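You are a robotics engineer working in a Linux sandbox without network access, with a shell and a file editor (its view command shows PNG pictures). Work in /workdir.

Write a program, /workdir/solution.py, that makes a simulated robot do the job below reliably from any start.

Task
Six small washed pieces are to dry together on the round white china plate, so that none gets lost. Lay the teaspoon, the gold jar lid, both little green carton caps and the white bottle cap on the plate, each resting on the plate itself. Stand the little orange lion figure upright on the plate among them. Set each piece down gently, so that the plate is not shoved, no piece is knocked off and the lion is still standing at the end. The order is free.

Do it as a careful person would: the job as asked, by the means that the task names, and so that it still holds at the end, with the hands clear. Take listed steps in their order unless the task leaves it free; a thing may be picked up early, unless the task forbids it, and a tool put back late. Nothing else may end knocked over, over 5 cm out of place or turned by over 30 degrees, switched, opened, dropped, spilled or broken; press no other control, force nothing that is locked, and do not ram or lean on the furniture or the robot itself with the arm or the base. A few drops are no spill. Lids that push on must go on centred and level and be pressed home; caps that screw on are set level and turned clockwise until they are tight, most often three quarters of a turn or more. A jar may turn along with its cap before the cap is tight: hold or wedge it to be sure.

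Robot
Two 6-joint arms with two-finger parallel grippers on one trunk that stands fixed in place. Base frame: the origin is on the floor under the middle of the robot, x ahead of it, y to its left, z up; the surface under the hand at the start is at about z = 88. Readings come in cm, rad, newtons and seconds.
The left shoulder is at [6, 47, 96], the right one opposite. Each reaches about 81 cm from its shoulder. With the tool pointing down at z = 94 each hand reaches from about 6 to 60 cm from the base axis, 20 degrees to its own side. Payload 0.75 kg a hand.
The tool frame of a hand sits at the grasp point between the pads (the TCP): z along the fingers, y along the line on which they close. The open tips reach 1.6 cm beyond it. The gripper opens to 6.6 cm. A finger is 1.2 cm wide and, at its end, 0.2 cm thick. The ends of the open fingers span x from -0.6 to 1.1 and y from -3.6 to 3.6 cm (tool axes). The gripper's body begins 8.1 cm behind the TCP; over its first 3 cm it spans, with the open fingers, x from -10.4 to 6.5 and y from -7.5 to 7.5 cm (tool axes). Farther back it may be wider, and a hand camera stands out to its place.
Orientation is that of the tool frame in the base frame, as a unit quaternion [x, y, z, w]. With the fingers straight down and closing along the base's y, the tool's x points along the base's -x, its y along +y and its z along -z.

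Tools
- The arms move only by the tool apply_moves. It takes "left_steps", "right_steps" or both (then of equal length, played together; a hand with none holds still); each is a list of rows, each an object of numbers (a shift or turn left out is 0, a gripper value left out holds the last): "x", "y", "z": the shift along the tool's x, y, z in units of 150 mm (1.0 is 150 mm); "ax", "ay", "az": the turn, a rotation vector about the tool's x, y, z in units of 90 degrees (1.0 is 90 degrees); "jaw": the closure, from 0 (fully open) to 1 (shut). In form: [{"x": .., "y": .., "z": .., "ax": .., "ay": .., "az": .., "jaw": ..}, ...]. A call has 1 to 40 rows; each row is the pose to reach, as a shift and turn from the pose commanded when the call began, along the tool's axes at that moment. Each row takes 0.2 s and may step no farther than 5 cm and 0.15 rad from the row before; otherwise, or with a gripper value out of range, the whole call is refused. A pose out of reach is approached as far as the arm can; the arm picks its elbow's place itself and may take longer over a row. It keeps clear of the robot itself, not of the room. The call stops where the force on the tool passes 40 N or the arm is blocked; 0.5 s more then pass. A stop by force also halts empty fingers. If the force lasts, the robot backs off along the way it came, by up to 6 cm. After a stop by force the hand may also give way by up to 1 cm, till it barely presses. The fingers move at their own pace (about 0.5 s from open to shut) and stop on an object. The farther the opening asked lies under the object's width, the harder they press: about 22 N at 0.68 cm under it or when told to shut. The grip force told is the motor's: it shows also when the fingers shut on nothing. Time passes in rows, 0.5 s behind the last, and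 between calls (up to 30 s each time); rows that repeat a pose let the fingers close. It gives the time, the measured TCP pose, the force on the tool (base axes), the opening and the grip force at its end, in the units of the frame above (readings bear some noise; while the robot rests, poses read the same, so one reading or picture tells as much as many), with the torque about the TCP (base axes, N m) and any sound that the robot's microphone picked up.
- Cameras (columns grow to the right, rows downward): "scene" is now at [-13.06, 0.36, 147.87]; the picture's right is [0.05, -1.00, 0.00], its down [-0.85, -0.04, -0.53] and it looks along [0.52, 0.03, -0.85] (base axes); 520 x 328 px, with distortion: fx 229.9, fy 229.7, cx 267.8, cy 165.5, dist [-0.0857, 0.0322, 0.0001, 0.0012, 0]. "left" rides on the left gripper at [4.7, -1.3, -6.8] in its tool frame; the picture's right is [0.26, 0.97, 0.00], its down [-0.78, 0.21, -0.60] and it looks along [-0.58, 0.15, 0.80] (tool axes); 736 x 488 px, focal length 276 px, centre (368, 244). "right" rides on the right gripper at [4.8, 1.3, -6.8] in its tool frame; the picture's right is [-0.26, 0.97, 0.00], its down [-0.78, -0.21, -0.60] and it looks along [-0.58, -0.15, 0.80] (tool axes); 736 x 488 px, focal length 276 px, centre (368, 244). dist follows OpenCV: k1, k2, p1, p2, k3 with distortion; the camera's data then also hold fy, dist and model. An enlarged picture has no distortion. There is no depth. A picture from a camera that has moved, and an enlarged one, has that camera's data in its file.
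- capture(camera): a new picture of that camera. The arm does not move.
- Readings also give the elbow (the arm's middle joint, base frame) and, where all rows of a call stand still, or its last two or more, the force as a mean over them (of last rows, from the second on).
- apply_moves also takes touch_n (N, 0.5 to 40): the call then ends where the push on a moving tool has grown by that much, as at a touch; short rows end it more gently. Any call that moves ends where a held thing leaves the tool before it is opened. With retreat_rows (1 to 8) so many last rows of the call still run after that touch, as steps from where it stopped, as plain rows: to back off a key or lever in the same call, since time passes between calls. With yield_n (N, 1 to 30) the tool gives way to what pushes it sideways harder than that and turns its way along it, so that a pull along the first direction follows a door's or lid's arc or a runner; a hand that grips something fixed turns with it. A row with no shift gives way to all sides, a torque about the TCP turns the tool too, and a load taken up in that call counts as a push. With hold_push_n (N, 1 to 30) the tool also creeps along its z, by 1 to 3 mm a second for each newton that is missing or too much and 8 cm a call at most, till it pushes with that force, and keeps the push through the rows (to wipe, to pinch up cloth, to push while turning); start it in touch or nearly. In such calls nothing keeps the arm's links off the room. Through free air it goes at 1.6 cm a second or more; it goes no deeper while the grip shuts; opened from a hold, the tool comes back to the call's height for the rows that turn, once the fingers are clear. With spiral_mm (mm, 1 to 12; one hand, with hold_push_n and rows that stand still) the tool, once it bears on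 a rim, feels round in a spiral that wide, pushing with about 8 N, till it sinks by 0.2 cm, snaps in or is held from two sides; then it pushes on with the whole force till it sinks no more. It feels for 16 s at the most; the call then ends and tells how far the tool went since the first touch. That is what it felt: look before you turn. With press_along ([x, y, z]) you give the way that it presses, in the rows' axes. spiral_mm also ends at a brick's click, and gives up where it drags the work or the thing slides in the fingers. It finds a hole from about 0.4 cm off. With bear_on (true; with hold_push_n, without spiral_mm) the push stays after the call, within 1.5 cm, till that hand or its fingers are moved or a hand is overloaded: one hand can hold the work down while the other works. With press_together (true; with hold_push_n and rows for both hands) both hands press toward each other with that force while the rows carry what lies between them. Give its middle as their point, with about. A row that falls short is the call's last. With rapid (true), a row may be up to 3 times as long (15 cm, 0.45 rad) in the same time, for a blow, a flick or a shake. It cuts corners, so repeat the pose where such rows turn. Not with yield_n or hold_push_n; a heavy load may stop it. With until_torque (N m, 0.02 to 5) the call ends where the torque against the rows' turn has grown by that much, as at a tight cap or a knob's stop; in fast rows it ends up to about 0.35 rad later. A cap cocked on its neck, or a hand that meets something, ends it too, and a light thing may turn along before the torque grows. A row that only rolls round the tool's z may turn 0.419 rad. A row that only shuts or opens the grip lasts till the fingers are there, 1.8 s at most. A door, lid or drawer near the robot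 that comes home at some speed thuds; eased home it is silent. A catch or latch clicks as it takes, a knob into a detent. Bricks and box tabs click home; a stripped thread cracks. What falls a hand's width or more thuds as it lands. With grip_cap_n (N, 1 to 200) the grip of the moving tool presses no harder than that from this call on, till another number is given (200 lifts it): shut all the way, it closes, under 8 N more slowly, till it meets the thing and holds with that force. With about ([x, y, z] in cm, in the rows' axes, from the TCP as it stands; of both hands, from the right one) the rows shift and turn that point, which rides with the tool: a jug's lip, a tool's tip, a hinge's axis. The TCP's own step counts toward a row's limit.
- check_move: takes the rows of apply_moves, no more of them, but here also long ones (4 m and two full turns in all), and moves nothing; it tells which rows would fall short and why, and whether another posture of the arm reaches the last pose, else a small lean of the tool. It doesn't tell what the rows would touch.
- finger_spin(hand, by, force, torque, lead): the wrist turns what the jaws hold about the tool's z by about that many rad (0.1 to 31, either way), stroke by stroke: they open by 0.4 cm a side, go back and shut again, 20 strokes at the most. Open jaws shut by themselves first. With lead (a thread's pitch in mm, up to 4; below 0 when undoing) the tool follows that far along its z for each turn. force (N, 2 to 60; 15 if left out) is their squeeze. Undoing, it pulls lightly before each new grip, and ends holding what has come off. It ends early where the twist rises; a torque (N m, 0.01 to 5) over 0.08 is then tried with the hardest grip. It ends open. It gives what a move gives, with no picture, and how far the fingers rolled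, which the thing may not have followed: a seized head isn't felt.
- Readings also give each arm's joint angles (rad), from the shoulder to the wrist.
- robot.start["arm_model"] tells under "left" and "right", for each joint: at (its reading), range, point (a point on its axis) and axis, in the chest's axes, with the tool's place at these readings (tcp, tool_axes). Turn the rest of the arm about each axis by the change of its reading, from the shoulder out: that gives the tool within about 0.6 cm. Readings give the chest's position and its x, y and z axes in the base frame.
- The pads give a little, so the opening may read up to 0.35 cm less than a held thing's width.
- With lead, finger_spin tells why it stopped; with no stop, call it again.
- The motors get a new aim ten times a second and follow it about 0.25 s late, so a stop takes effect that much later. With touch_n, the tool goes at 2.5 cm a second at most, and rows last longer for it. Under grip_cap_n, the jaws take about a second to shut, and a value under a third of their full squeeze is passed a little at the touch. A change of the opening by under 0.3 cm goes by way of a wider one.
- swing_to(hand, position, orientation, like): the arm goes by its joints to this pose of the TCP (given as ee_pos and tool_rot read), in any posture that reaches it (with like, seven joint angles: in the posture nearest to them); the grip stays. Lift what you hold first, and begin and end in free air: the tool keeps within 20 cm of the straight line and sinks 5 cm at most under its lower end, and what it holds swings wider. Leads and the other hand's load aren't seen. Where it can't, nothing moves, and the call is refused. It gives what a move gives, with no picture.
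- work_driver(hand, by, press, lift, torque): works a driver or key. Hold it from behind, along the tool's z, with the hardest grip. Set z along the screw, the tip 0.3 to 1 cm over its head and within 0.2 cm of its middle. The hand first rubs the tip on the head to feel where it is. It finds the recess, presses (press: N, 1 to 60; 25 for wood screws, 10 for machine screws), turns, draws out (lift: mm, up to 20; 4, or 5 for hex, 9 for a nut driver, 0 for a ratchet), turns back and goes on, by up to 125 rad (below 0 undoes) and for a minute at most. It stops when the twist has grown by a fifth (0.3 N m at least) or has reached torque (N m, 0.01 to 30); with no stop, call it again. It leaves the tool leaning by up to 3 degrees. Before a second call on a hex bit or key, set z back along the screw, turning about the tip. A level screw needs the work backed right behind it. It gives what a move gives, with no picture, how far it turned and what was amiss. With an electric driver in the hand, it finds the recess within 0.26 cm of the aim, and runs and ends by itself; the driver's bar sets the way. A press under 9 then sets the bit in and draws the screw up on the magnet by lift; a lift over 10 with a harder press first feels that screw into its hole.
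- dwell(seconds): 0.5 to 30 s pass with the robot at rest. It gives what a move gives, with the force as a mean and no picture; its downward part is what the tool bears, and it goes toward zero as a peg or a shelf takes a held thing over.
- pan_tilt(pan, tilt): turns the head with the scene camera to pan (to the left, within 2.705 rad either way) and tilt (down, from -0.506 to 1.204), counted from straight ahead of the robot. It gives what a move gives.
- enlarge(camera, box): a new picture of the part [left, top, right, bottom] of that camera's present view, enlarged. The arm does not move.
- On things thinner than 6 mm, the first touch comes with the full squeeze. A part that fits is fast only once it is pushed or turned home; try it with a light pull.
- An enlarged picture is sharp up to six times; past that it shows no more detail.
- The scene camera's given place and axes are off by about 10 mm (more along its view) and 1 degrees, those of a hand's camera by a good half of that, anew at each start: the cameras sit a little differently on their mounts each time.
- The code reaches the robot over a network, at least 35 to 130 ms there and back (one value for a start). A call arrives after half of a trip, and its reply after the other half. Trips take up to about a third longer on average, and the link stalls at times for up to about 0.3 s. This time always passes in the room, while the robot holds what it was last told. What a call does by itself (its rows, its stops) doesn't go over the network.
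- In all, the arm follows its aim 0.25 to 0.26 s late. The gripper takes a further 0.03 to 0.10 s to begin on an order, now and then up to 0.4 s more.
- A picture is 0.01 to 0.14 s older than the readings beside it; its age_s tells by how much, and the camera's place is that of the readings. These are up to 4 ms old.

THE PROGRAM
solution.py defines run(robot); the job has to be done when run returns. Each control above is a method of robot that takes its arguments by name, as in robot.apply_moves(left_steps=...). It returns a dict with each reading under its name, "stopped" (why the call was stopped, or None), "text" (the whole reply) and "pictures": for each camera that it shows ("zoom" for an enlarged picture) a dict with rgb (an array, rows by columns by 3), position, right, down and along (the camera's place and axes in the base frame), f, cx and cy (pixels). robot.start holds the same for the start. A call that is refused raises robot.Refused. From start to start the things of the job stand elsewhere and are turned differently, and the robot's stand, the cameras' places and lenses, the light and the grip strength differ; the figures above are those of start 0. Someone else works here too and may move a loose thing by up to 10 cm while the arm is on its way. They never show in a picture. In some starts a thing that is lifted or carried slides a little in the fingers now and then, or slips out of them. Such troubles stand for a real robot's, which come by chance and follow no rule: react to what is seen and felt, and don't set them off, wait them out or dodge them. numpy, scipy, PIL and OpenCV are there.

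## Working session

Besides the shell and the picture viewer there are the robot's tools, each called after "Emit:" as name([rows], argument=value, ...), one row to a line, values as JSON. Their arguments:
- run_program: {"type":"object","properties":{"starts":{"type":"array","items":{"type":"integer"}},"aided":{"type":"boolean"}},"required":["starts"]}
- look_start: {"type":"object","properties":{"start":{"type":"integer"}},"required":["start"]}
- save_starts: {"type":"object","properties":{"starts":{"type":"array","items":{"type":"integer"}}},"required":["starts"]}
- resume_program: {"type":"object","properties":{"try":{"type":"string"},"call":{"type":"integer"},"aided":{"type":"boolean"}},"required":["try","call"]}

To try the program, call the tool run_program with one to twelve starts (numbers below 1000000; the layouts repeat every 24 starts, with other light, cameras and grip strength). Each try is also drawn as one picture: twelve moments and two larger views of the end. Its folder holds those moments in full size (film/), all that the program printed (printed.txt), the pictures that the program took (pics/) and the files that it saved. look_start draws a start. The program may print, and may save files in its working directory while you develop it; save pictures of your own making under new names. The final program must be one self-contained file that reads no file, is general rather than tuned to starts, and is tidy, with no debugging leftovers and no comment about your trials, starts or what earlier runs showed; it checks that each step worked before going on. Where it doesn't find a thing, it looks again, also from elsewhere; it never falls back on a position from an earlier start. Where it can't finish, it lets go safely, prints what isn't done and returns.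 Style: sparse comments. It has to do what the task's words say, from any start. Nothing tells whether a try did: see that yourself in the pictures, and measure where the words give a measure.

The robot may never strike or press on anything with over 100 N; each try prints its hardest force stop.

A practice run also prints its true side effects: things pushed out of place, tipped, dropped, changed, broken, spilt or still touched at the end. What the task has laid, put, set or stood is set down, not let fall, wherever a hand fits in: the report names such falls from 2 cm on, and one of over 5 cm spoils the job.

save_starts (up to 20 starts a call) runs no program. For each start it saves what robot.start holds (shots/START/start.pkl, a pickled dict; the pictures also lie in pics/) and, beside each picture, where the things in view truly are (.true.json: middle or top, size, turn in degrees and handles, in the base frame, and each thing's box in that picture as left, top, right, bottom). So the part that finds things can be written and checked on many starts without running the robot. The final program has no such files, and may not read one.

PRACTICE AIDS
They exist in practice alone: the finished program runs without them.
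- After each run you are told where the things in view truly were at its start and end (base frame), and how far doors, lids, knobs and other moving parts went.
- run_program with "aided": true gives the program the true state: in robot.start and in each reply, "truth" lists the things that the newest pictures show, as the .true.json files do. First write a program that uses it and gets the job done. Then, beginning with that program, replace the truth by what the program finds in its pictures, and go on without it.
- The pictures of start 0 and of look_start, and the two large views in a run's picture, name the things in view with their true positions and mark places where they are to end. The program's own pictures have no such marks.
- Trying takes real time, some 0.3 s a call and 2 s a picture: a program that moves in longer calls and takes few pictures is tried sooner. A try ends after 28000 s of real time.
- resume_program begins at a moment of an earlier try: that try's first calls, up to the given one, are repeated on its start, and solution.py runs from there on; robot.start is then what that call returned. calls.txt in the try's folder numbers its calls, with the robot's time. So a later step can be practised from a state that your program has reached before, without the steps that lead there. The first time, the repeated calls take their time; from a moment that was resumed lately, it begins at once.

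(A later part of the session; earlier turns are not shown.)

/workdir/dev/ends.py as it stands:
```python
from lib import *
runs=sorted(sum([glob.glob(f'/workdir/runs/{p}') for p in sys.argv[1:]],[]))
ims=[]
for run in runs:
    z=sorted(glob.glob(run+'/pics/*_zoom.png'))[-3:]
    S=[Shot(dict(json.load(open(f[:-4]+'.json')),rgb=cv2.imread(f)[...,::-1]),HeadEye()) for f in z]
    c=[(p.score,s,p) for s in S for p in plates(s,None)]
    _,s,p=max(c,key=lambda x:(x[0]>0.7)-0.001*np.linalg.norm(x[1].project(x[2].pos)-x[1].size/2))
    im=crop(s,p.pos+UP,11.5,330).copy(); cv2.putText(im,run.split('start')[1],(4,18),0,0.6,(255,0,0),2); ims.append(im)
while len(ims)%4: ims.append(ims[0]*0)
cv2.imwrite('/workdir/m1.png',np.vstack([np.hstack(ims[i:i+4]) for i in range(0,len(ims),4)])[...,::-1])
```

Emit:
run_program(starts=[212,213,214,215,216,217,218,219,220,221,222,223], aided=false)

```text
start 212: the program ran to its end; ended at 324 s after 197 calls; force stops 0; side effects: none; picture: runs/031_start212/film.png
truly, at the start (base frame, cm): teaspoon middle [36.8, -24.3, 88.7], turned -124.0 degrees; side plate middle [39.9, 0.1, 89.0], turned 174.0 degrees; lid middle [50.0, -17.0, 88.7], turned -90.0 degrees; lid middle [39.0, 21.0, 88.5], turned -90.0 degrees; lid middle [40.0, -15.0, 88.5], turned -90.0 degrees; washing-up liquid cap middle [30.0, 17.0, 88.9], turned -90.0 degrees; lion straw topper middle [53.8, 27.4, 90.0], turned 101.0 degrees; top linen unit drawer middle [42.1, 9.1, 77.2], slid to 0.0 (shut 0.0, open 38.5); spray bottle trigger middle [65.0, -13.3, 110.5], turned to -0.0 degrees (shut 0.0, open 20.0); spray bottle middle [65.0, -17.0, 101.5], turned -90.0 degrees; kitchen roll middle [65.0, 31.0, 99.5], turned -90.0 degrees
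truly, at the end (base frame, cm): teaspoon middle [44.1, -1.1, 89.7], turned -109.0 degrees; side plate middle [39.9, 0.1, 89.0], turned 174.0 degrees; lid middle [37.6, -4.1, 89.6], turned -71.0 degrees; lid middle [41.7, 5.8, 89.4], turned -153.0 degrees; lid middle [34.7, 1.2, 89.2], turned -141.0 degrees; washing-up liquid cap middle [37.5, 4.9, 89.5], turned -75.0 degrees; lion straw topper middle [40.8, 1.2, 90.6], turned 70.0 degrees; kitchen roll middle [65.0, 31.0, 99.5], turned -90.0 degrees; pure water lever middle [64.0, -47.8, 93.0], turned to 0.0 degrees (shut 0.0, open 80.0)
truly, parts that move: top linen unit drawer slides from 0 (shut) to 385 (open) mm: 0 at the start, 0 to 0 on the way, 0 at the end; spray bottle trigger turns from 0 (shut) to 20 (open) degrees: -0 at the start, -0 to -0 on the way, -0 at the end; pure water lever turns from 0 (shut) to 80 (open) degrees: 0 at the start, 0 to 0 on the way, 0 at the end; second linen unit drawer slides from 0 (shut) to 385 (open) mm: 0 at the start, 0 to 0 on the way, 0 at the end; filtered water lever turns from 0 (shut) to 80 (open) degrees: 0 at the start, 0 to 0 on the way, 0 at the end
All six pieces are on the plate, and the lion stands.

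start 213: the program ran to its end; ended at 331 s after 193 calls; force stops 0; side effects: none; picture: runs/031_start213/film.png
truly, at the start (base frame, cm): teaspoon middle [31.7, -29.1, 88.7], turned -50.0 degrees; side plate middle [45.0, 6.7, 89.0], turned 88.0 degrees; lid middle [50.0, -17.0, 88.7], turned -90.0 degrees; lid middle [39.0, 21.0, 88.5], turned -90.0 degrees; lid middle [40.0, -15.0, 88.5], turned -90.0 degrees; washing-up liquid cap middle [30.0, 17.0, 88.9], turned -90.0 degrees; lion straw topper middle [59.3, 17.0, 90.0], turned -94.0 degrees; spray bottle trigger middle [65.0, -13.3, 110.5], turned to -0.0 degrees (shut 0.0, open 20.0); spray bottle middle [65.0, -17.0, 101.5], turned -90.0 degrees; top linen unit drawer middle [42.1, 9.1, 77.2], slid to 0.0 (shut 0.0, open 38.5); kitchen roll middle [65.0, 31.0, 99.5], turned -90.0 degrees; heater plug middle [73.8, -22.7, 94.2], turned -90.0 degrees
truly, at the end (base frame, cm): teaspoon middle [46.9, 3.1, 89.7], turned 48.0 degrees; side plate middle [45.0, 6.7, 89.0], turned 88.0 degrees; lid middle [42.9, 5.6, 89.3], turned -70.0 degrees; lid middle [50.2, 2.1, 89.5], turned -98.0 degrees; lid middle [38.3, 8.7, 89.5], turned -108.0 degrees; washing-up liquid cap middle [42.0, 11.6, 89.7], turned -135.0 degrees; lion straw topper middle [46.8, 10.4, 90.6], turned -123.0 degrees; kitchen roll middle [65.0, 31.0, 99.5], turned -90.0 degrees
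truly, parts that move: spray bottle trigger turns from 0 (shut) to 20 (open) degrees: -0 at the start, -0 to -0 on the way, -0 at the end; top linen unit drawer slides from 0 (shut) to 385 (open) mm: 0 at the start, 0 to 0 on the way, 0 at the end; pure water lever turns from 0 (shut) to 80 (open) degrees: 0 at the start, 0 to 0 on the way, 0 at the end; second linen unit drawer slides from 0 (shut) to 385 (open) mm: 0 at the start, 0 to 0 on the way, 0 at the end; filtered water lever turns from 0 (shut) to 80 (open) degrees: 0 at the start, 0 to 0 on the way, 0 at the end
All six pieces are on the plate, and the lion stands.

start 214: the program ran to its end; ended at 322 s after 191 calls; force stops 0; side effects: none; picture: runs/031_start214/film.png
truly, at the start (base frame, cm): teaspoon middle [29.7, -25.4, 88.7], turned -55.0 degrees; side plate middle [44.8, -4.4, 89.0], turned -177.0 degrees; lid middle [50.0, -22.0, 88.7], turned -90.0 degrees; lid middle [39.0, 16.0, 88.5], turned -90.0 degrees; lid middle [40.0, -20.0, 88.5], turned -90.0 degrees; washing-up liquid cap middle [30.0, 12.0, 88.9], turned -90.0 degrees; lion straw topper middle [55.8, 26.9, 90.0], turned 66.0 degrees; top linen unit drawer middle [42.1, 4.1, 77.2], slid to 0.0 (shut 0.0, open 38.5); spray bottle trigger middle [65.0, -18.3, 110.5], turned to -0.0 degrees (shut 0.0, open 20.0); kitchen roll middle [65.0, 26.0, 99.5], turned -90.0 degrees; spray bottle middle [65.0, -22.0, 101.5], turned -90.0 degrees
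truly, at the end (base frame, cm): teaspoon middle [41.5, -6.0, 89.5], turned -77.0 degrees; side plate middle [44.8, -4.4, 89.0], turned -177.0 degrees; lid middle [49.4, -3.4, 89.6], turned -76.0 degrees; lid middle [37.7, -3.3, 89.6], turned -56.0 degrees; lid middle [44.9, -6.8, 89.2], turned -100.0 degrees; washing-up liquid cap middle [47.6, 1.7, 89.9], turned -117.0 degrees; lion straw topper middle [44.1, -1.1, 90.6], turned 71.0 degrees; pure water lever middle [64.0, -52.7, 93.0], turned to 0.0 degrees (shut 0.0, open 80.0)
truly, parts that move: top linen unit drawer slides from 0 (shut) to 385 (open) mm: 0 at the start, 0 to 0 on the way, 0 at the end; spray bottle trigger turns from 0 (shut) to 20 (open) degrees: -0 at the start, -0 to -0 on the way, -0 at the end; second linen unit drawer slides from 0 (shut) to 385 (open) mm: 0 at the start, 0 to 0 on the way, 0 at the end; pure water lever turns from 0 (shut) to 80 (open) degrees: 0 at the start, 0 to 0 on the way, 0 at the end; filtered water lever turns from 0 (shut) to 80 (open) degrees: 0 at the start, 0 to 0 on the way, 0 at the end
All six pieces are on the plate, and the lion stands.

start 215: the program ran to its end; ended at 320 s after 193 calls; force stops 0; side effects: none; picture: runs/031_start215/film.png
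truly, at the start (base frame, cm): teaspoon middle [38.6, -24.9, 88.7], turned -34.0 degrees; side plate middle [47.0, 5.5, 89.0], turned -172.0 degrees; lid middle [50.0, -17.0, 88.7], turned -90.0 degrees; lid middle [39.0, 21.0, 88.5], turned -90.0 degrees; lid middle [40.0, -15.0, 88.5], turned -90.0 degrees; washing-up liquid cap middle [30.0, 17.0, 88.9], turned -90.0 degrees; lion straw topper middle [61.8, 18.6, 90.0], turned -107.0 degrees; top linen unit drawer middle [42.1, 9.1, 77.2], slid to 0.0 (shut 0.0, open 38.5); spray bottle trigger middle [65.0, -13.3, 110.5], turned to -0.0 degrees (shut 0.0, open 20.0); spray bottle middle [65.0, -17.0, 101.5], turned -90.0 degrees; kitchen roll middle [65.0, 31.0, 99.5], turned -90.0 degrees; heater plug middle [73.8, -22.7, 94.2], turned -90.0 degrees
truly, at the end (base frame, cm): teaspoon middle [49.0, 1.5, 89.7], turned 35.0 degrees; side plate middle [47.0, 5.5, 89.0], turned -172.0 degrees; lid middle [45.0, 4.5, 89.3], turned -71.0 degrees; lid middle [42.1, 9.4, 89.4], turned -99.0 degrees; lid middle [42.1, 0.7, 89.5], turned -99.0 degrees; washing-up liquid cap middle [46.4, 11.2, 89.7], turned -150.0 degrees; lion straw topper middle [50.3, 8.0, 90.6], turned -172.0 degrees; heater temperature dial middle [44.8, -41.5, 143.0], turned to 0.0 degrees (shut -45.0, open 45.0); heater power button middle [45.4, -26.3, 144.0], slid to -0.0 (shut 0.0, open 0.4); kitchen roll middle [65.0, 31.0, 99.5], turned -90.0 degrees; pure water lever middle [64.0, -47.7, 93.0], turned to 0.0 degrees (shut 0.0, open 80.0)
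truly, parts that move: top linen unit drawer slides from 0 (shut) to 385 (open) mm: 0 at the start, 0 to 0 on the way, 0 at the end; spray bottle trigger turns from 0 (shut) to 20 (open) degrees: -0 at the start, -0 to -0 on the way, -0 at the end; pure water lever turns from 0 (shut) to 80 (open) degrees: 0 at the start, 0 to 0 on the way, 0 at the end; heater temperature dial turns from -45 (shut) to 45 (open) degrees: 0 at the start, 0 to 0 on the way, 0 at the end; heater power button slides from 0 (shut) to 4 (open) mm: -0 at the start, -0 to -0 on the way, -0 at the end; second linen unit drawer slides from 0 (shut) to 385 (open) mm: 0 at the start, 0 to 0 on the way, 0 at the end; filtered water lever turns from 0 (shut) to 80 (open) degrees: 0 at the start, 0 to 0 on the way, 0 at the end
All six pieces are on the plate, and the lion stands.

start 216: the program ran to its end; ended at 433 s after 259 calls; force stops 0; side effects: none; picture: runs/031_start216/film.png
truly, at the start (base frame, cm): teaspoon middle [28.8, -32.9, 88.7], turned -41.0 degrees; side plate middle [42.0, -6.0, 89.0], turned -171.0 degrees; lid middle [50.0, -22.0, 88.7], turned -90.0 degrees; lid middle [39.0, 16.0, 88.5], turned -90.0 degrees; lid middle [40.0, -20.0, 88.5], turned -90.0 degrees; washing-up liquid cap middle [30.0, 12.0, 88.9], turned -90.0 degrees; lion straw topper middle [57.4, 3.8, 90.0], turned 34.0 degrees; top linen unit drawer middle [42.1, 4.1, 77.2], slid to 0.0 (shut 0.0, open 38.5); spray bottle trigger middle [65.0, -18.3, 110.5], turned to -0.0 degrees (shut 0.0, open 20.0); spray bottle middle [65.0, -22.0, 101.5], turned -90.0 degrees; kitchen roll middle [65.0, 26.0, 99.5], turned -90.0 degrees
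truly, at the end (base frame, cm): teaspoon middle [43.4, -4.5, 89.5], turned 7.0 degrees; side plate middle [42.0, -6.0, 89.0], turned -170.0 degrees; lid middle [45.7, -9.6, 89.7], turned -128.0 degrees; lid middle [38.3, -1.6, 89.2], turned -103.0 degrees; lid middle [35.2, -7.5, 89.5], turned -126.0 degrees; washing-up liquid cap middle [42.8, -0.8, 89.5], turned -122.0 degrees; lion straw topper middle [39.4, -8.9, 90.6], turned -21.0 degrees
truly, parts that move: top linen unit drawer slides from 0 (shut) to 385 (open) mm: 0 at the start, 0 to 0 on the way, 0 at the end; spray bottle trigger turns from 0 (shut) to 20 (open) degrees: -0 at the start, -0 to -0 on the way, -0 at the end; second linen unit drawer slides from 0 (shut) to 385 (open) mm: 0 at the start, 0 to 0 on the way, 0 at the end; pure water lever turns from 0 (shut) to 80 (open) degrees: 0 at the start, 0 to 0 on the way, 0 at the end; filtered water lever turns from 0 (shut) to 80 (open) degrees: 0 at the start, 0 to 0 on the way, 0 at the end
the lion can't be set down there
All six pieces are on the plate, and the lion stands.

start 217: the program ran to its end; ended at 331 s after 198 calls; force stops 0; side effects: none; picture: runs/031_start217/film.png
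truly, at the start (base frame, cm): teaspoon middle [29.0, -21.9, 88.7], turned -99.0 degrees; side plate middle [40.8, 0.6, 89.0], turned -94.0 degrees; lid middle [50.0, -17.0, 88.7], turned -90.0 degrees; lid middle [39.0, 21.0, 88.5], turned -90.0 degrees; lid middle [40.0, -15.0, 88.5], turned -90.0 degrees; washing-up liquid cap middle [30.0, 17.0, 88.9], turned -90.0 degrees; lion straw topper middle [58.7, 11.2, 90.0], turned -115.0 degrees; top linen unit drawer middle [42.1, 9.1, 77.2], slid to 0.0 (shut 0.0, open 38.5); spray bottle trigger middle [65.0, -13.3, 110.5], turned to -0.0 degrees (shut 0.0, open 20.0); spray bottle middle [65.0, -17.0, 101.5], turned -90.0 degrees; kitchen roll middle [65.0, 31.0, 99.5], turned -90.0 degrees
truly, at the end (base frame, cm): teaspoon middle [37.6, 2.5, 89.6], turned -122.0 degrees; side plate middle [40.8, 0.7, 89.0], turned -95.0 degrees; lid middle [40.0, -4.1, 89.6], turned -57.0 degrees; lid middle [46.4, 3.1, 89.4], turned -47.0 degrees; lid middle [34.9, 4.2, 89.5], turned -139.0 degrees; washing-up liquid cap middle [45.3, -1.4, 89.5], turned -46.0 degrees; lion straw topper middle [42.1, 2.1, 90.6], turned -98.0 degrees; kitchen roll middle [65.0, 31.0, 99.5], turned -90.0 degrees; pure water lever middle [64.0, -47.7, 93.0], turned to 0.0 degrees (shut 0.0, open 80.0)
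truly, parts that move: top linen unit drawer slides from 0 (shut) to 385 (open) mm: 0 at the start, 0 to 0 on the way, 0 at the end; spray bottle trigger turns from 0 (shut) to 20 (open) degrees: -0 at the start, -0 to -0 on the way, -0 at the end; pure water lever turns from 0 (shut) to 80 (open) degrees: 0 at the start, 0 to 0 on the way, 0 at the end; second linen unit drawer slides from 0 (shut) to 385 (open) mm: 0 at the start, 0 to 0 on the way, 0 at the end; filtered water lever turns from 0 (shut) to 80 (open) degrees: 0 at the start, 0 to 0 on the way, 0 at the end
All six pieces are on the plate, and the lion stands.

start 218: the program ran to its end; ended at 313 s after 188 calls; force stops 0; side effects: none; picture: runs/031_start218/film.png
truly, at the start (base frame, cm): teaspoon middle [41.8, -28.7, 88.7], turned 9.0 degrees; side plate middle [44.6, -6.1, 89.0], turned 96.0 degrees; lid middle [55.0, -22.0, 88.7], turned -90.0 degrees; lid middle [44.0, 16.0, 88.5], turned -90.0 degrees; lid middle [45.0, -20.0, 88.5], turned -90.0 degrees; washing-up liquid cap middle [35.0, 12.0, 88.9], turned -90.0 degrees; lion straw topper middle [57.2, 13.8, 90.0], turned -25.0 degrees; top linen unit drawer middle [47.1, 4.1, 77.2], slid to 0.0 (shut 0.0, open 38.5); spray bottle trigger middle [70.0, -18.3, 110.5], turned to -0.0 degrees (shut 0.0, open 20.0); spray bottle middle [70.0, -22.0, 101.5], turned -90.0 degrees
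truly, at the end (base frame, cm): teaspoon middle [44.4, -7.0, 89.5], turned 88.0 degrees; side plate middle [44.6, -6.1, 89.0], turned 96.0 degrees; lid middle [49.6, -7.6, 89.7], turned -110.0 degrees; lid middle [48.4, -1.8, 89.2], turned -65.0 degrees; lid middle [47.1, -12.4, 89.5], turned -107.0 degrees; washing-up liquid cap middle [40.1, -1.6, 89.8], turned -78.0 degrees; lion straw topper middle [40.4, -6.6, 90.6], turned -51.0 degrees
truly, parts that move: top linen unit drawer slides from 0 (shut) to 385 (open) mm: 0 at the start, 0 to 0 on the way, 0 at the end; spray bottle trigger turns from 0 (shut) to 20 (open) degrees: -0 at the start, -0 to -0 on the way, -0 at the end; second linen unit drawer slides from 0 (shut) to 385 (open) mm: 0 at the start, 0 to 0 on the way, 0 at the end; pure water lever turns from 0 (shut) to 80 (open) degrees: 0 at the start, 0 to 0 on the way, 0 at the end; filtered water lever turns from 0 (shut) to 80 (open) degrees: 0 at the start, 0 to 0 on the way, 0 at the end
All six pieces are on the plate, and the lion stands.

start 219: the program ran to its end; ended at 333 s after 196 calls; force stops 0; side effects: none; picture: runs/031_start219/film.png
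truly, at the start (base frame, cm): teaspoon middle [30.9, -18.0, 88.7], turned 110.0 degrees; side plate middle [48.6, 8.6, 89.0], turned 67.0 degrees; lid middle [50.0, -12.0, 88.7], turned -90.0 degrees; lid middle [39.0, 26.0, 88.5], turned -90.0 degrees; lid middle [40.0, -10.0, 88.5], turned -90.0 degrees; washing-up liquid cap middle [30.0, 22.0, 88.9], turned -90.0 degrees; lion straw topper middle [51.2, 40.5, 90.0], turned 82.0 degrees; kitchen roll middle [65.0, 36.0, 99.5], turned -90.0 degrees; top linen unit drawer middle [42.1, 14.1, 77.2], slid to 0.0 (shut 0.0, open 38.5); spray bottle trigger middle [65.0, -8.3, 110.5], turned to -0.0 degrees (shut 0.0, open 20.0); spray bottle middle [65.0, -12.0, 101.5], turned -90.0 degrees
truly, at the end (base frame, cm): teaspoon middle [51.5, 11.6, 89.7], turned 148.0 degrees; side plate middle [48.6, 8.6, 89.0], turned 67.0 degrees; lid middle [46.8, 3.2, 89.8], turned -78.0 degrees; lid middle [48.2, 9.2, 89.2], turned -168.0 degrees; lid middle [42.2, 6.5, 89.5], turned -114.0 degrees; washing-up liquid cap middle [43.6, 10.7, 89.5], turned -20.0 degrees; lion straw topper middle [52.1, 6.6, 90.6], turned 101.0 degrees; kitchen roll middle [65.0, 36.0, 99.5], turned -90.0 degrees; pure water lever middle [64.0, -42.8, 93.0], turned to 0.0 degrees (shut 0.0, open 80.0); pink hand towel middle [26.5, -58.5, 72.3], its own corners [[24.6, -48.9, 59.8], [25.4, -68.4, 59.8], [27.6, -67.9, 65.1], [27.7, -48.6, 65.2]], 8% lying open
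truly, parts that move: top linen unit drawer slides from 0 (shut) to 385 (open) mm: 0 at the start, 0 to 0 on the way, 0 at the end; spray bottle trigger turns from 0 (shut) to 20 (open) degrees: -0 at the start, -0 to -0 on the way, -0 at the end; filtered water lever turns from 0 (shut) to 80 (open) degrees: 0 at the start, 0 to 0 on the way, 0 at the end; tap spout turns from -35 (shut) to 75 (open) degrees: 0 at the start, 0 to 0 on the way, 0 at the end; pure water lever turns from 0 (shut) to 80 (open) degrees: 0 at the start, 0 to 0 on the way, 0 at the end; second linen unit drawer slides from 0 (shut) to 385 (open) mm: 0 at the start, 0 to 0 on the way, 0 at the end
All six pieces are on the plate, and the lion stands.

start 220: the program ran to its end; ended at 324 s after 192 calls; force stops 0; side effects: none; picture: runs/031_start220/film.png
truly, at the start (base frame, cm): teaspoon middle [32.1, -22.8, 88.7], turned -110.0 degrees; side plate middle [32.3, 2.0, 89.0], turned -170.0 degrees; lid middle [50.0, -17.0, 88.7], turned -90.0 degrees; lid middle [39.0, 21.0, 88.5], turned -90.0 degrees; lid middle [40.0, -15.0, 88.5], turned -90.0 degrees; washing-up liquid cap middle [30.0, 17.0, 88.9], turned -90.0 degrees; lion straw topper middle [57.9, 21.9, 90.0], turned -163.0 degrees; top linen unit drawer middle [42.1, 9.1, 77.2], slid to 0.0 (shut 0.0, open 38.5); spray bottle middle [65.0, -17.0, 101.5], turned -90.0 degrees; kitchen roll middle [65.0, 31.0, 99.5], turned -90.0 degrees
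truly, at the end (base frame, cm): teaspoon middle [28.5, 4.2, 89.7], turned -120.0 degrees; side plate middle [32.3, 2.0, 89.0], turned -170.0 degrees; lid middle [36.1, -1.6, 89.7], turned -154.0 degrees; lid middle [38.0, 3.7, 89.4], turned -129.0 degrees; lid middle [31.1, 1.9, 89.2], turned -156.0 degrees; washing-up liquid cap middle [29.7, -2.7, 89.5], turned -59.0 degrees; lion straw topper middle [33.9, 5.8, 90.6], turned 166.0 degrees; heater temperature dial middle [44.8, -41.5, 143.0], turned to 0.0 degrees (shut -45.0, open 45.0); kitchen roll middle [65.0, 31.0, 99.5], turned -90.0 degrees
truly, parts that move: top linen unit drawer slides from 0 (shut) to 385 (open) mm: 0 at the start, 0 to 0 on the way, 0 at the end; heater temperature dial turns from -45 (shut) to 45 (open) degrees: 0 at the start, 0 to 0 on the way, 0 at the end; pure water lever turns from 0 (shut) to 80 (open) degrees: 0 at the start, 0 to 0 on the way, 0 at the end; spray bottle trigger turns from 0 (shut) to 20 (open) degrees: -0 at the start, -0 to -0 on the way, -0 at the end; second linen unit drawer slides from 0 (shut) to 385 (open) mm: 0 at the start, 0 to 0 on the way, 0 at the end; filtered water lever turns from 0 (shut) to 80 (open) degrees: 0 at the start, 0 to 0 on the way, 0 at the end
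All six pieces are on the plate, and the lion stands.

start 221: the program ran to its end; ended at 341 s after 195 calls; force stops 0; side effects: none; picture: runs/031_start221/film.png
truly, at the start (base frame, cm): teaspoon middle [35.4, -21.5, 88.7], turned -2.0 degrees; side plate middle [46.7, 0.1, 89.0], turned -98.0 degrees; lid middle [50.0, -17.0, 88.7], turned -90.0 degrees; lid middle [39.0, 21.0, 88.5], turned -90.0 degrees; lid middle [40.0, -15.0, 88.5], turned -90.0 degrees; washing-up liquid cap middle [30.0, 17.0, 88.9], turned -90.0 degrees; lion straw topper middle [50.6, 24.2, 90.0], turned 7.0 degrees; top linen unit drawer middle [42.1, 9.1, 77.2], slid to 0.0 (shut 0.0, open 38.5); spray bottle trigger middle [65.0, -13.3, 110.5], turned to -0.0 degrees (shut 0.0, open 20.0); spray bottle middle [65.0, -17.0, 101.5], turned -90.0 degrees; heater power button middle [45.4, -26.3, 144.0], slid to -0.0 (shut 0.0, open 0.4); kitchen roll middle [65.0, 31.0, 99.5], turned -90.0 degrees
truly, at the end (base frame, cm): teaspoon middle [47.2, 0.2, 89.3], turned 29.0 degrees; side plate middle [46.7, 0.1, 89.0], turned -97.0 degrees; lid middle [50.1, -4.0, 89.7], turned -49.0 degrees; lid middle [44.7, -4.8, 89.2], turned -88.0 degrees; lid middle [40.5, 0.3, 89.4], turned -147.0 degrees; washing-up liquid cap middle [48.2, 6.1, 89.8], turned -118.0 degrees; lion straw topper middle [44.2, 3.1, 90.6], turned 16.0 degrees; kitchen roll middle [65.0, 31.0, 99.5], turned -90.0 degrees; pure water lever middle [64.0, -47.8, 93.0], turned to 0.0 degrees (shut 0.0, open 80.0)
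truly, parts that move: top linen unit drawer slides from 0 (shut) to 385 (open) mm: 0 at the start, 0 to 0 on the way, 0 at the end; spray bottle trigger turns from 0 (shut) to 20 (open) degrees: -0 at the start, -0 to -0 on the way, -0 at the end; heater power button slides from 0 (shut) to 4 (open) mm: -0 at the start, -0 to -0 on the way, -0 at the end; pure water lever turns from 0 (shut) to 80 (open) degrees: 0 at the start, 0 to 0 on the way, 0 at the end; second linen unit drawer slides from 0 (shut) to 385 (open) mm: 0 at the start, 0 to 0 on the way, 0 at the end; filtered water lever turns from 0 (shut) to 80 (open) degrees: 0 at the start, 0 to 0 on the way, 0 at the end
All six pieces are on the plate, and the lion stands.

start 222: the program ran to its end; ended at 362 s after 208 calls; force stops 0; side effects: none; picture: runs/031_start222/film.png
truly, at the start (base frame, cm): teaspoon middle [42.2, -31.8, 88.7], turned 93.0 degrees; side plate middle [50.6, -2.0, 89.0], turned -157.0 degrees; lid middle [50.0, -22.0, 88.7], turned -90.0 degrees; lid middle [39.0, 16.0, 88.5], turned -90.0 degrees; lid middle [40.0, -20.0, 88.5], turned -90.0 degrees; washing-up liquid cap middle [30.0, 12.0, 88.9], turned -90.0 degrees; lion straw topper middle [45.3, 21.4, 90.0], turned 156.0 degrees; top linen unit drawer middle [42.1, 4.1, 77.2], slid to 0.0 (shut 0.0, open 38.5); spray bottle trigger middle [65.0, -18.3, 110.5], turned to -0.0 degrees (shut 0.0, open 20.0); spray bottle middle [65.0, -22.0, 101.5], turned -90.0 degrees; kitchen roll middle [65.0, 26.0, 99.5], turned -90.0 degrees
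truly, at the end (base frame, cm): teaspoon middle [50.4, -2.8, 89.3], turned -145.0 degrees; side plate middle [50.6, -2.0, 89.0], turned -157.0 degrees; lid middle [54.4, -5.9, 89.7], turned -114.0 degrees; lid middle [47.9, 4.6, 89.6], turned -111.0 degrees; lid middle [49.4, -8.4, 89.5], turned -52.0 degrees; washing-up liquid cap middle [52.1, 3.2, 89.5], turned -97.0 degrees; lion straw topper middle [47.1, -0.1, 90.6], turned 122.0 degrees; kitchen roll middle [65.0, 26.0, 99.5], turned -90.0 degrees
truly, parts that move: top linen unit drawer slides from 0 (shut) to 385 (open) mm: 0 at the start, 0 to 0 on the way, 0 at the end; spray bottle trigger turns from 0 (shut) to 20 (open) degrees: -0 at the start, -0 to -0 on the way, -0 at the end; second linen unit drawer slides from 0 (shut) to 385 (open) mm: 0 at the start, 0 to 0 on the way, 0 at the end; pure water lever turns from 0 (shut) to 80 (open) degrees: 0 at the start, 0 to 0 on the way, 0 at the end; filtered water lever turns from 0 (shut) to 80 (open) degrees: 0 at the start, 0 to 0 on the way, 0 at the end
All six pieces are on the plate, and the lion stands.

start 223: the program ran to its end; ended at 332 s after 189 calls; force stops 0; side effects: none; picture: runs/031_start223/film.png
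truly, at the start (base frame, cm): teaspoon middle [33.9, -30.6, 88.7], turned 20.0 degrees; side plate middle [49.9, 0.7, 89.0], turned 14.0 degrees; lid middle [50.0, -22.0, 88.7], turned -90.0 degrees; lid middle [39.0, 16.0, 88.5], turned -90.0 degrees; lid middle [40.0, -20.0, 88.5], turned -90.0 degrees; washing-up liquid cap middle [30.0, 12.0, 88.9], turned -90.0 degrees; lion straw topper middle [38.6, 22.3, 90.0], turned 29.0 degrees; top linen unit drawer middle [42.1, 4.1, 77.2], slid to 0.0 (shut 0.0, open 38.5); spray bottle trigger middle [65.0, -18.3, 110.5], turned to -0.0 degrees (shut 0.0, open 20.0); spray bottle middle [65.0, -22.0, 101.5], turned -90.0 degrees; kitchen roll middle [65.0, 26.0, 99.5], turned -90.0 degrees
truly, at the end (base frame, cm): teaspoon middle [49.3, 0.0, 89.5], turned 36.0 degrees; side plate middle [49.9, 0.7, 89.0], turned 13.0 degrees; lid middle [53.4, -3.6, 89.7], turned -43.0 degrees; lid middle [43.7, 0.2, 89.4], turned -47.0 degrees; lid middle [47.8, -5.0, 89.4], turned -65.0 degrees; washing-up liquid cap middle [51.0, 6.5, 89.8], turned -123.0 degrees; lion straw topper middle [47.1, 3.5, 90.6], turned 28.0 degrees
truly, parts that move: top linen unit drawer slides from 0 (shut) to 385 (open) mm: 0 at the start, 0 to 0 on the way, 0 at the end; spray bottle trigger turns from 0 (shut) to 20 (open) degrees: -0 at the start, -0 to -0 on the way, -0 at the end; pure water lever turns from 0 (shut) to 80 (open) degrees: 0 at the start, 0 to 0 on the way, 0 at the end; second linen unit drawer slides from 0 (shut) to 385 (open) mm: 0 at the start, 0 to 0 on the way, 0 at the end; filtered water lever turns from 0 (shut) to 80 (open) degrees: 0 at the start, 0 to 0 on the way, 0 at the end
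All six pieces are on the plate, and the lion stands.
```

```bash
cd /workdir/dev; python ends.py '031_*'; cat ../runs/031_start216/printed.txt; cat ../runs/031_start216/calls.txt | head -300 | cut -c1-160 | tail -120
```

```text
the lion can't be set down there
All six pieces are on the plate, and the lion stands.
140 240.5 s capture
141 242.8 s apply_moves
142 242.8 s capture
143 244.7 s apply_moves
144 245.7 s apply_moves
145 246.9 s apply_moves
146 249.0 s apply_moves
147 253.0 s apply_moves
148 253.0 s capture
149 253.2 s enlarge
150 254.6 s apply_moves
151 256.1 s apply_moves
152 257.1 s apply_moves
153 258.1 s apply_moves
154 258.9 s apply_moves
155 260.1 s apply_moves
156 262.9 s apply_moves
157 269.8 s apply_moves
158 269.9 s enlarge
159 270.0 s enlarge
160 270.1 s enlarge
161 270.2 s enlarge
162 278.1 s apply_moves
163 278.2 s capture
164 280.1 s apply_moves
165 280.1 s capture
166 282.4 s apply_moves
167 283.4 s apply_moves
168 284.8 s apply_moves
169 286.0 s apply_moves
170 293.9 s apply_moves
171 294.0 s capture
172 294.1 s enlarge
173 294.2 s capture
174 295.3 s apply_moves
175 295.4 s capture
176 296.7 s apply_moves
177 297.9 s apply_moves
178 298.0 s capture
179 298.1 s enlarge
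180 298.2 s capture
181 299.5 s apply_moves
182 299.6 s capture
183 301.9 s apply_moves
184 301.9 s capture
185 303.6 s apply_moves
186 304.6 s apply_moves
187 305.6 s apply_moves
188 306.5 s apply_moves
189 307.3 s apply_moves
190 308.5 s apply_moves
191 311.5 s apply_moves
192 316.4 s apply_moves
193 316.4 s enlarge
194 316.6 s enlarge
195 316.6 s enlarge
196 316.7 s enlarge
197 325.7 s apply_moves
198 325.8 s capture
199 331.3 s apply_moves
200 331.4 s capture
201 338.5 s apply_moves
202 344.6 s apply_moves
203 344.7 s capture
204 346.6 s apply_moves
205 346.6 s capture
206 349.1 s apply_moves
207 350.1 s apply_moves
208 351.3 s apply_moves
209 352.9 s apply_moves
210 359.4 s apply_moves
211 359.5 s capture
212 359.6 s enlarge
213 359.7 s capture
214 360.9 s apply_moves
215 361.0 s capture
216 362.5 s apply_moves
217 363.5 s apply_moves
218 364.4 s apply_moves
219 365.4 s apply_moves
220 366.4 s apply_moves
221 367.5 s apply_moves
222 368.3 s apply_moves
223 369.5 s apply_moves
224 372.4 s apply_moves
225 376.8 s apply_moves
226 376.9 s enlarge
227 377.0 s enlarge
228 377.1 s enlarge
229 377.2 s enlarge
230 382.5 s apply_moves
231 382.6 s capture
232 384.2 s apply_moves
233 384.3 s capture
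234 386.8 s apply_moves
235 387.8 s apply_moves
236 388.9 s apply_moves
237 391.6 s apply_moves
238 397.6 s apply_moves
239 397.7 s capture
240 397.9 s enlarge
241 398.0 s capture
242 399.4 s apply_moves
243 399.5 s capture
244 401.0 s apply_moves
245 402.0 s apply_moves
246 403.0 s apply_moves
247 403.8 s apply_moves
248 405.0 s apply_moves
249 407.8 s apply_moves
250 415.5 s apply_moves
251 415.6 s enlarge
252 415.7 s enlarge
253 415.8 s enlarge
254 415.9 s enlarge
255 421.6 s apply_moves
256 421.7 s capture
257 427.2 s apply_moves
258 427.3 s capture
259 432.5 s apply_moves
```

View /workdir/m1.png

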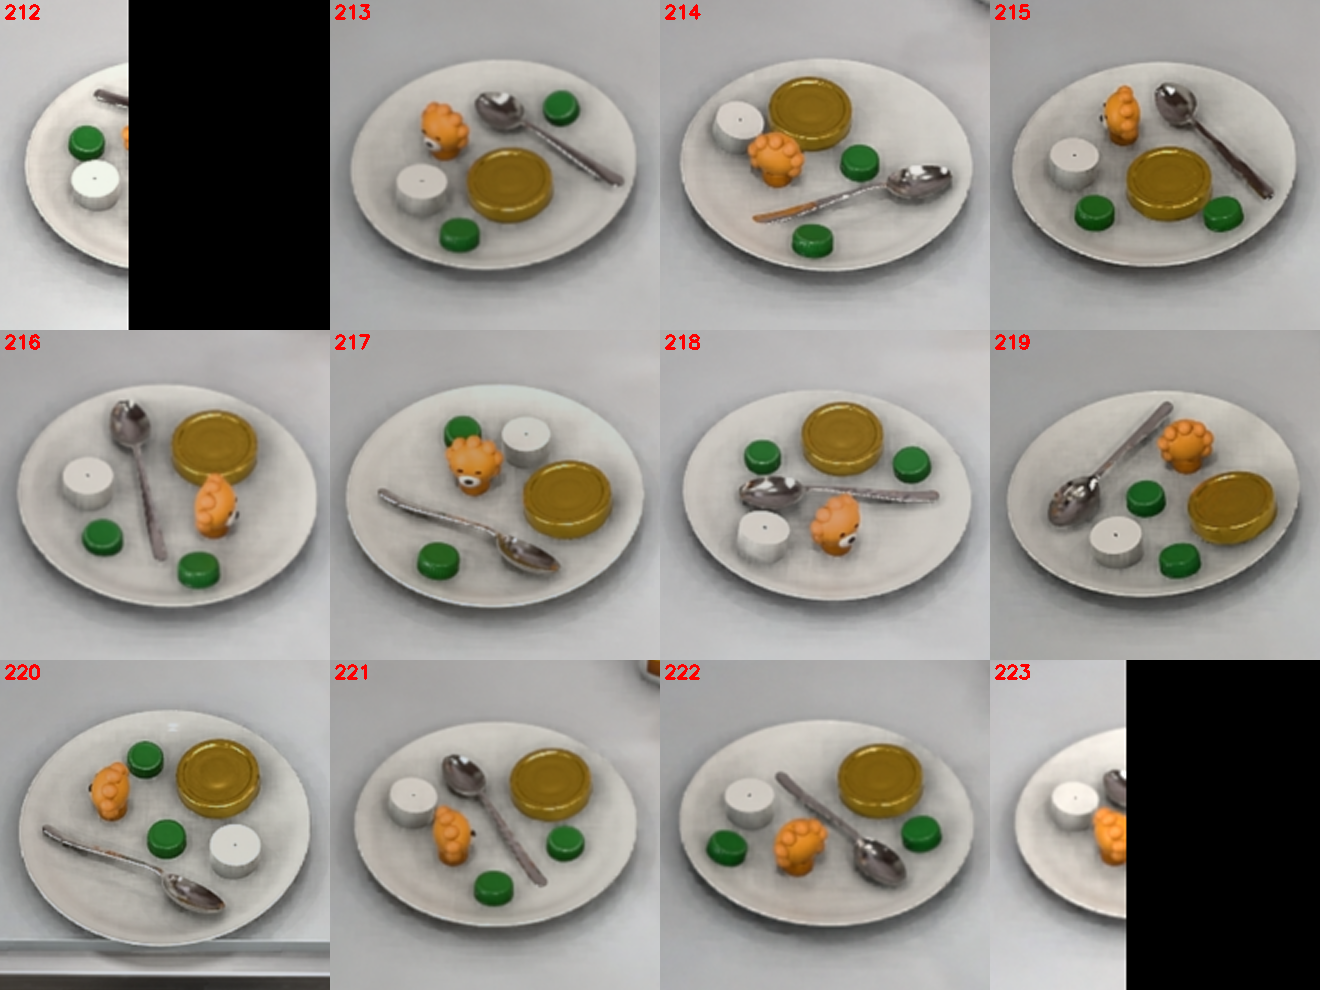

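View /workdir/runs/031_start212/film.png

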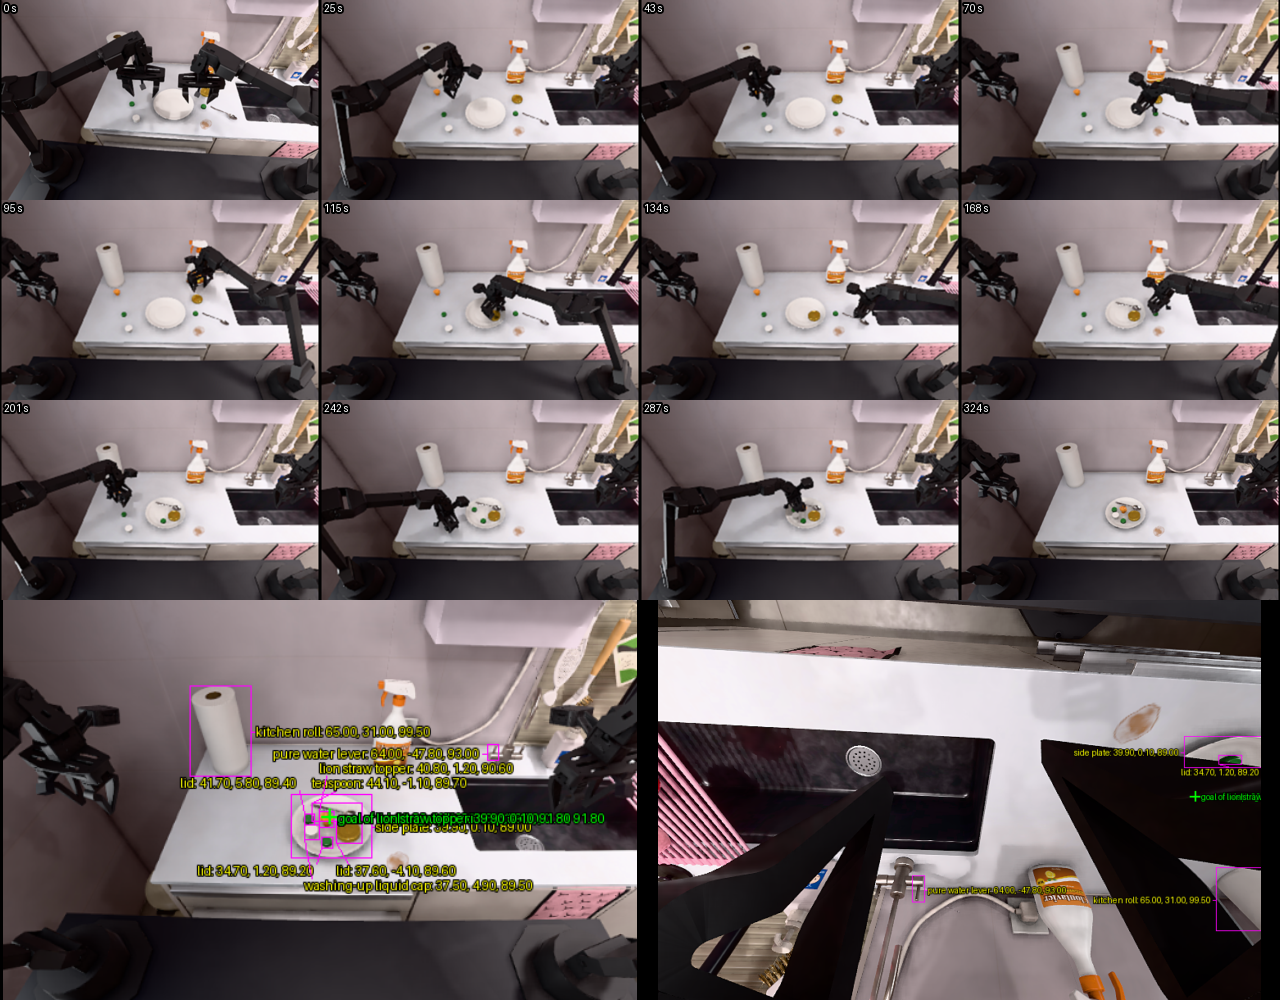

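View /workdir/runs/031_start223/film.png

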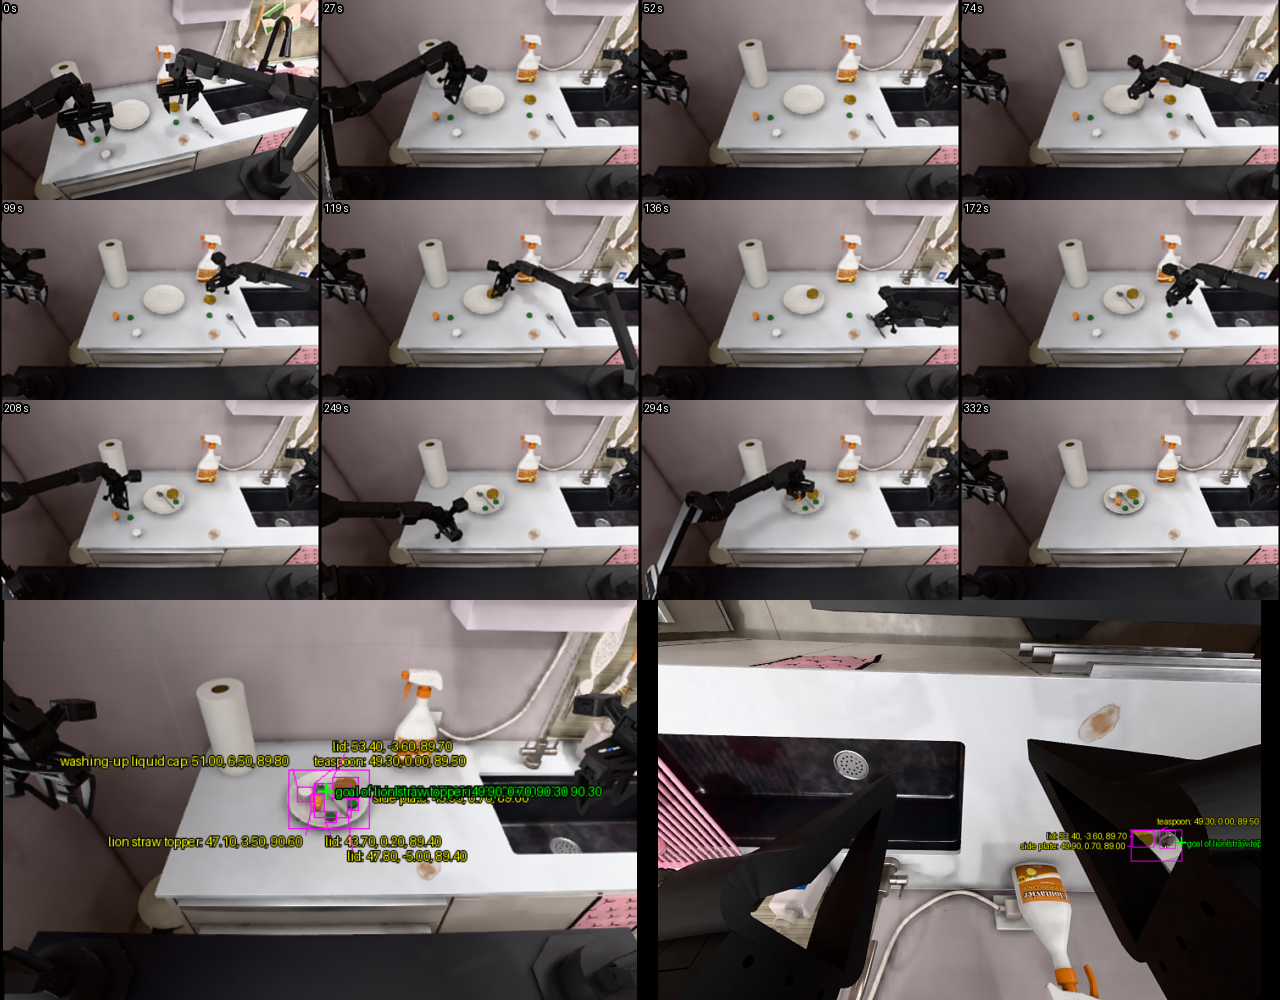

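View /workdir/runs/031_start216/film.png

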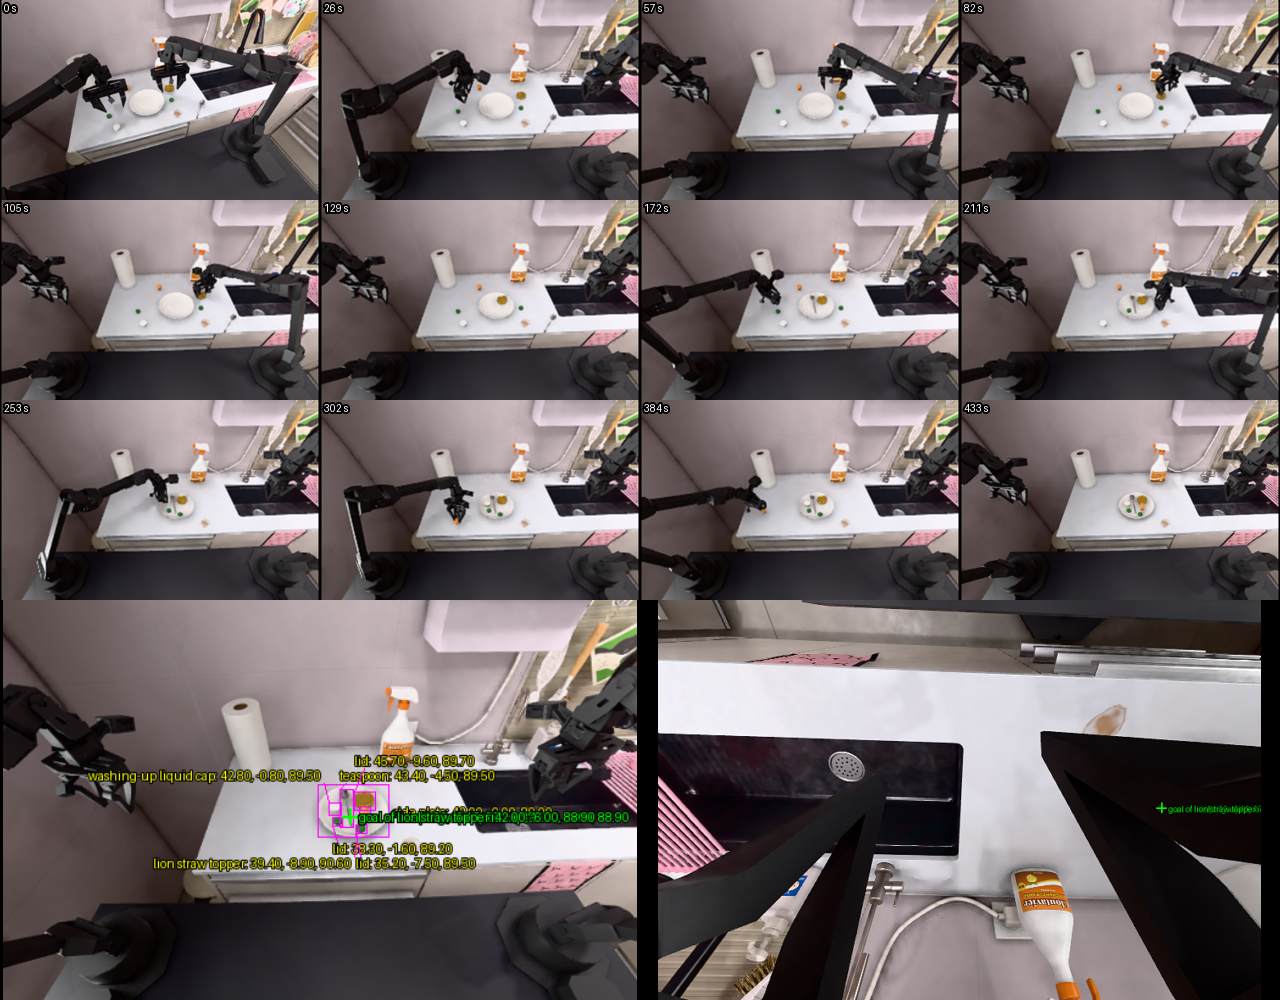

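```bash
cd /workdir; grep -n "can't be set down there" -B45 -A25 solution.py | sed -n 1,140p; cat dev/ends.py
```

```text
1640-        raise Trouble(f"the {piece.kind.name} is not seen where it was")
1641-
1642-    def pick(self, plan):
1643-        arm, piece, kind = plan.arm, plan.piece, plan.piece.kind
1644-        site = Site(piece.grip(plan.grip), self.scene.things(but=piece))
1645-
1646-        def aim():
1647-            turned = 0.0 if piece.way() is None else wrap(piece.way() - plan.piece.way())
1648-            return site.grasp_pose(piece, plan.grip, plan.pose[3] + turned, plan.pose[4], plan.gap)
1649-
1650-        self.travel(arm, arm.drawn_in(at_height(aim(), TRAVEL + 0.5)), plan.gap)
1651-        piece = self.sight(plan, piece, (0.9, 0.5))
1652-        margin = min(0.25, (plan.gap - kind.width) / 6)
1653-        for _ in range(3):
1654-            arm.settle(arm.drawn_in(at_height(aim(), piece.top() + 0.7), STRETCH), margin, 0.35)
1655-            piece = self.sight(plan, piece, (0.4,))
1656-            if abs((aim()[:3] - arm.where()[0]) @ tool(aim()[3])[:, 1]) < 1.5 * margin:
1657-                break
1658-        arm.glide(raised(aim(), 0.35), pace=0.8)
1659-        left = arm.sink(aim()[2], 0.4)
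1660-        if left > 0.45:
1661-            raise Trouble(f"the fingers don't get round the {kind.name}")
1662-        arm.set_gap(0, grip_cap_n=25)
1663-        if not arm.grips(kind):
1664-            arm.set_gap(plan.gap)
1665-            raise Trouble(f"the fingers missed the {kind.name}")
1666-        arm.held = in_hand(piece, *arm.where())
1667-        arm.held.pos[1] -= arm.held.grip(plan.grip)[1]
1668-        self.scene.pieces.remove(plan.piece)
1669-
1670-    def check_grip(self, arm):
1671-        if not arm.grips(arm.held.kind):
1672-            raise Trouble(f"the {arm.held.kind.name} has left the fingers")
1673-
1674-    def see_load(self, arm):
1675-        """Measure how the piece lies in the fingers; only a coloured one shows well enough for that."""
1676-        if arm.held.kind.hues:
1677-            shot = arm.look()
1678-            seen = load_pose(in_room(arm.held, *shot.hand), shot, tool(arm.pose[3]))
1679-            if seen.score > 0.6:
1680-                arm.held = in_hand(seen, *shot.hand)
1681-
1682-    def placing_pose(self, arm, goal, near=None):
1683-        cost, pose = placing(arm, arm.held, goal, self.scene.things(), near)
1684-        if cost > 1.4 * BLOCKED:
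1685:            raise Trouble(f"the {goal.kind.name} can't be set down there")
1686-        return arm.drawn_in(pose, STRETCH - 0.5)
1687-
1688-    def carry(self, arm, pose):
1689-        """Take the held piece to above a pose, as low as the things on the way allow."""
1690-        points, ways = np.vstack([hand_points(round(arm.gap, 1)), arm.held.body()]), []
1691-        for height in (1.5, 3.3, 3.9, 4.4):
1692-            ends = []
1693-            for end in (arm.pose, pose):
1694-                lowest = in_room(arm.held, end[:3], tool(*end[3:])).body()[:, 2].min()
1695-                rise = max(COUNTER + height - lowest, 0.5 if end is pose else 0.0)
1696-                ends.append(arm.drawn_in(raised(end, rise), STRETCH - 0.5))
1697-            cost, poses = route(arm, *ends, points, columns(self.scene.things()))
1698-            ways.append((cost + 3 * height, [ends[0]] + poses))
1699-        poses = min(ways, key=lambda way: way[0])[1]
1700-        arm.glide(poses[0], pace=1.0)
1701-        self.check_grip(arm)
1702-        arm.glide(*poses[1:], pace=2.0)
1703-        self.check_grip(arm)
1704-
1705-    def bring(self, arm, goal):
1706-        """Carry the held piece to above its goal, which may change if the plate has been moved."""
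1707-        scene = self.scene
1708-        for _ in range(3):
1709-            self.carry(arm, self.placing_pose(arm, goal))
1710-            on_plate = over_plate(goal, scene.plate)
from lib import *
runs=sorted(sum([glob.glob(f'/workdir/runs/{p}') for p in sys.argv[1:]],[]))
ims=[]
for run in runs:
    z=sorted(glob.glob(run+'/pics/*_zoom.png'))[-3:]
    S=[Shot(dict(json.load(open(f[:-4]+'.json')),rgb=cv2.imread(f)[...,::-1]),HeadEye()) for f in z]
    c=[(p.score,s,p) for s in S for p in plates(s,None)]
    _,s,p=max(c,key=lambda x:(x[0]>0.7)-0.001*np.linalg.norm(x[1].project(x[2].pos)-x[1].size/2))
    im=crop(s,p.pos+UP,11.5,330).copy(); cv2.putText(im,run.split('start')[1],(4,18),0,0.6,(255,0,0),2); ims.append(im)
while len(ims)%4: ims.append(ims[0]*0)
cv2.imwrite('/workdir/m1.png',np.vstack([np.hstack(ims[i:i+4]) for i in range(0,len(ims),4)])[...,::-1])
```

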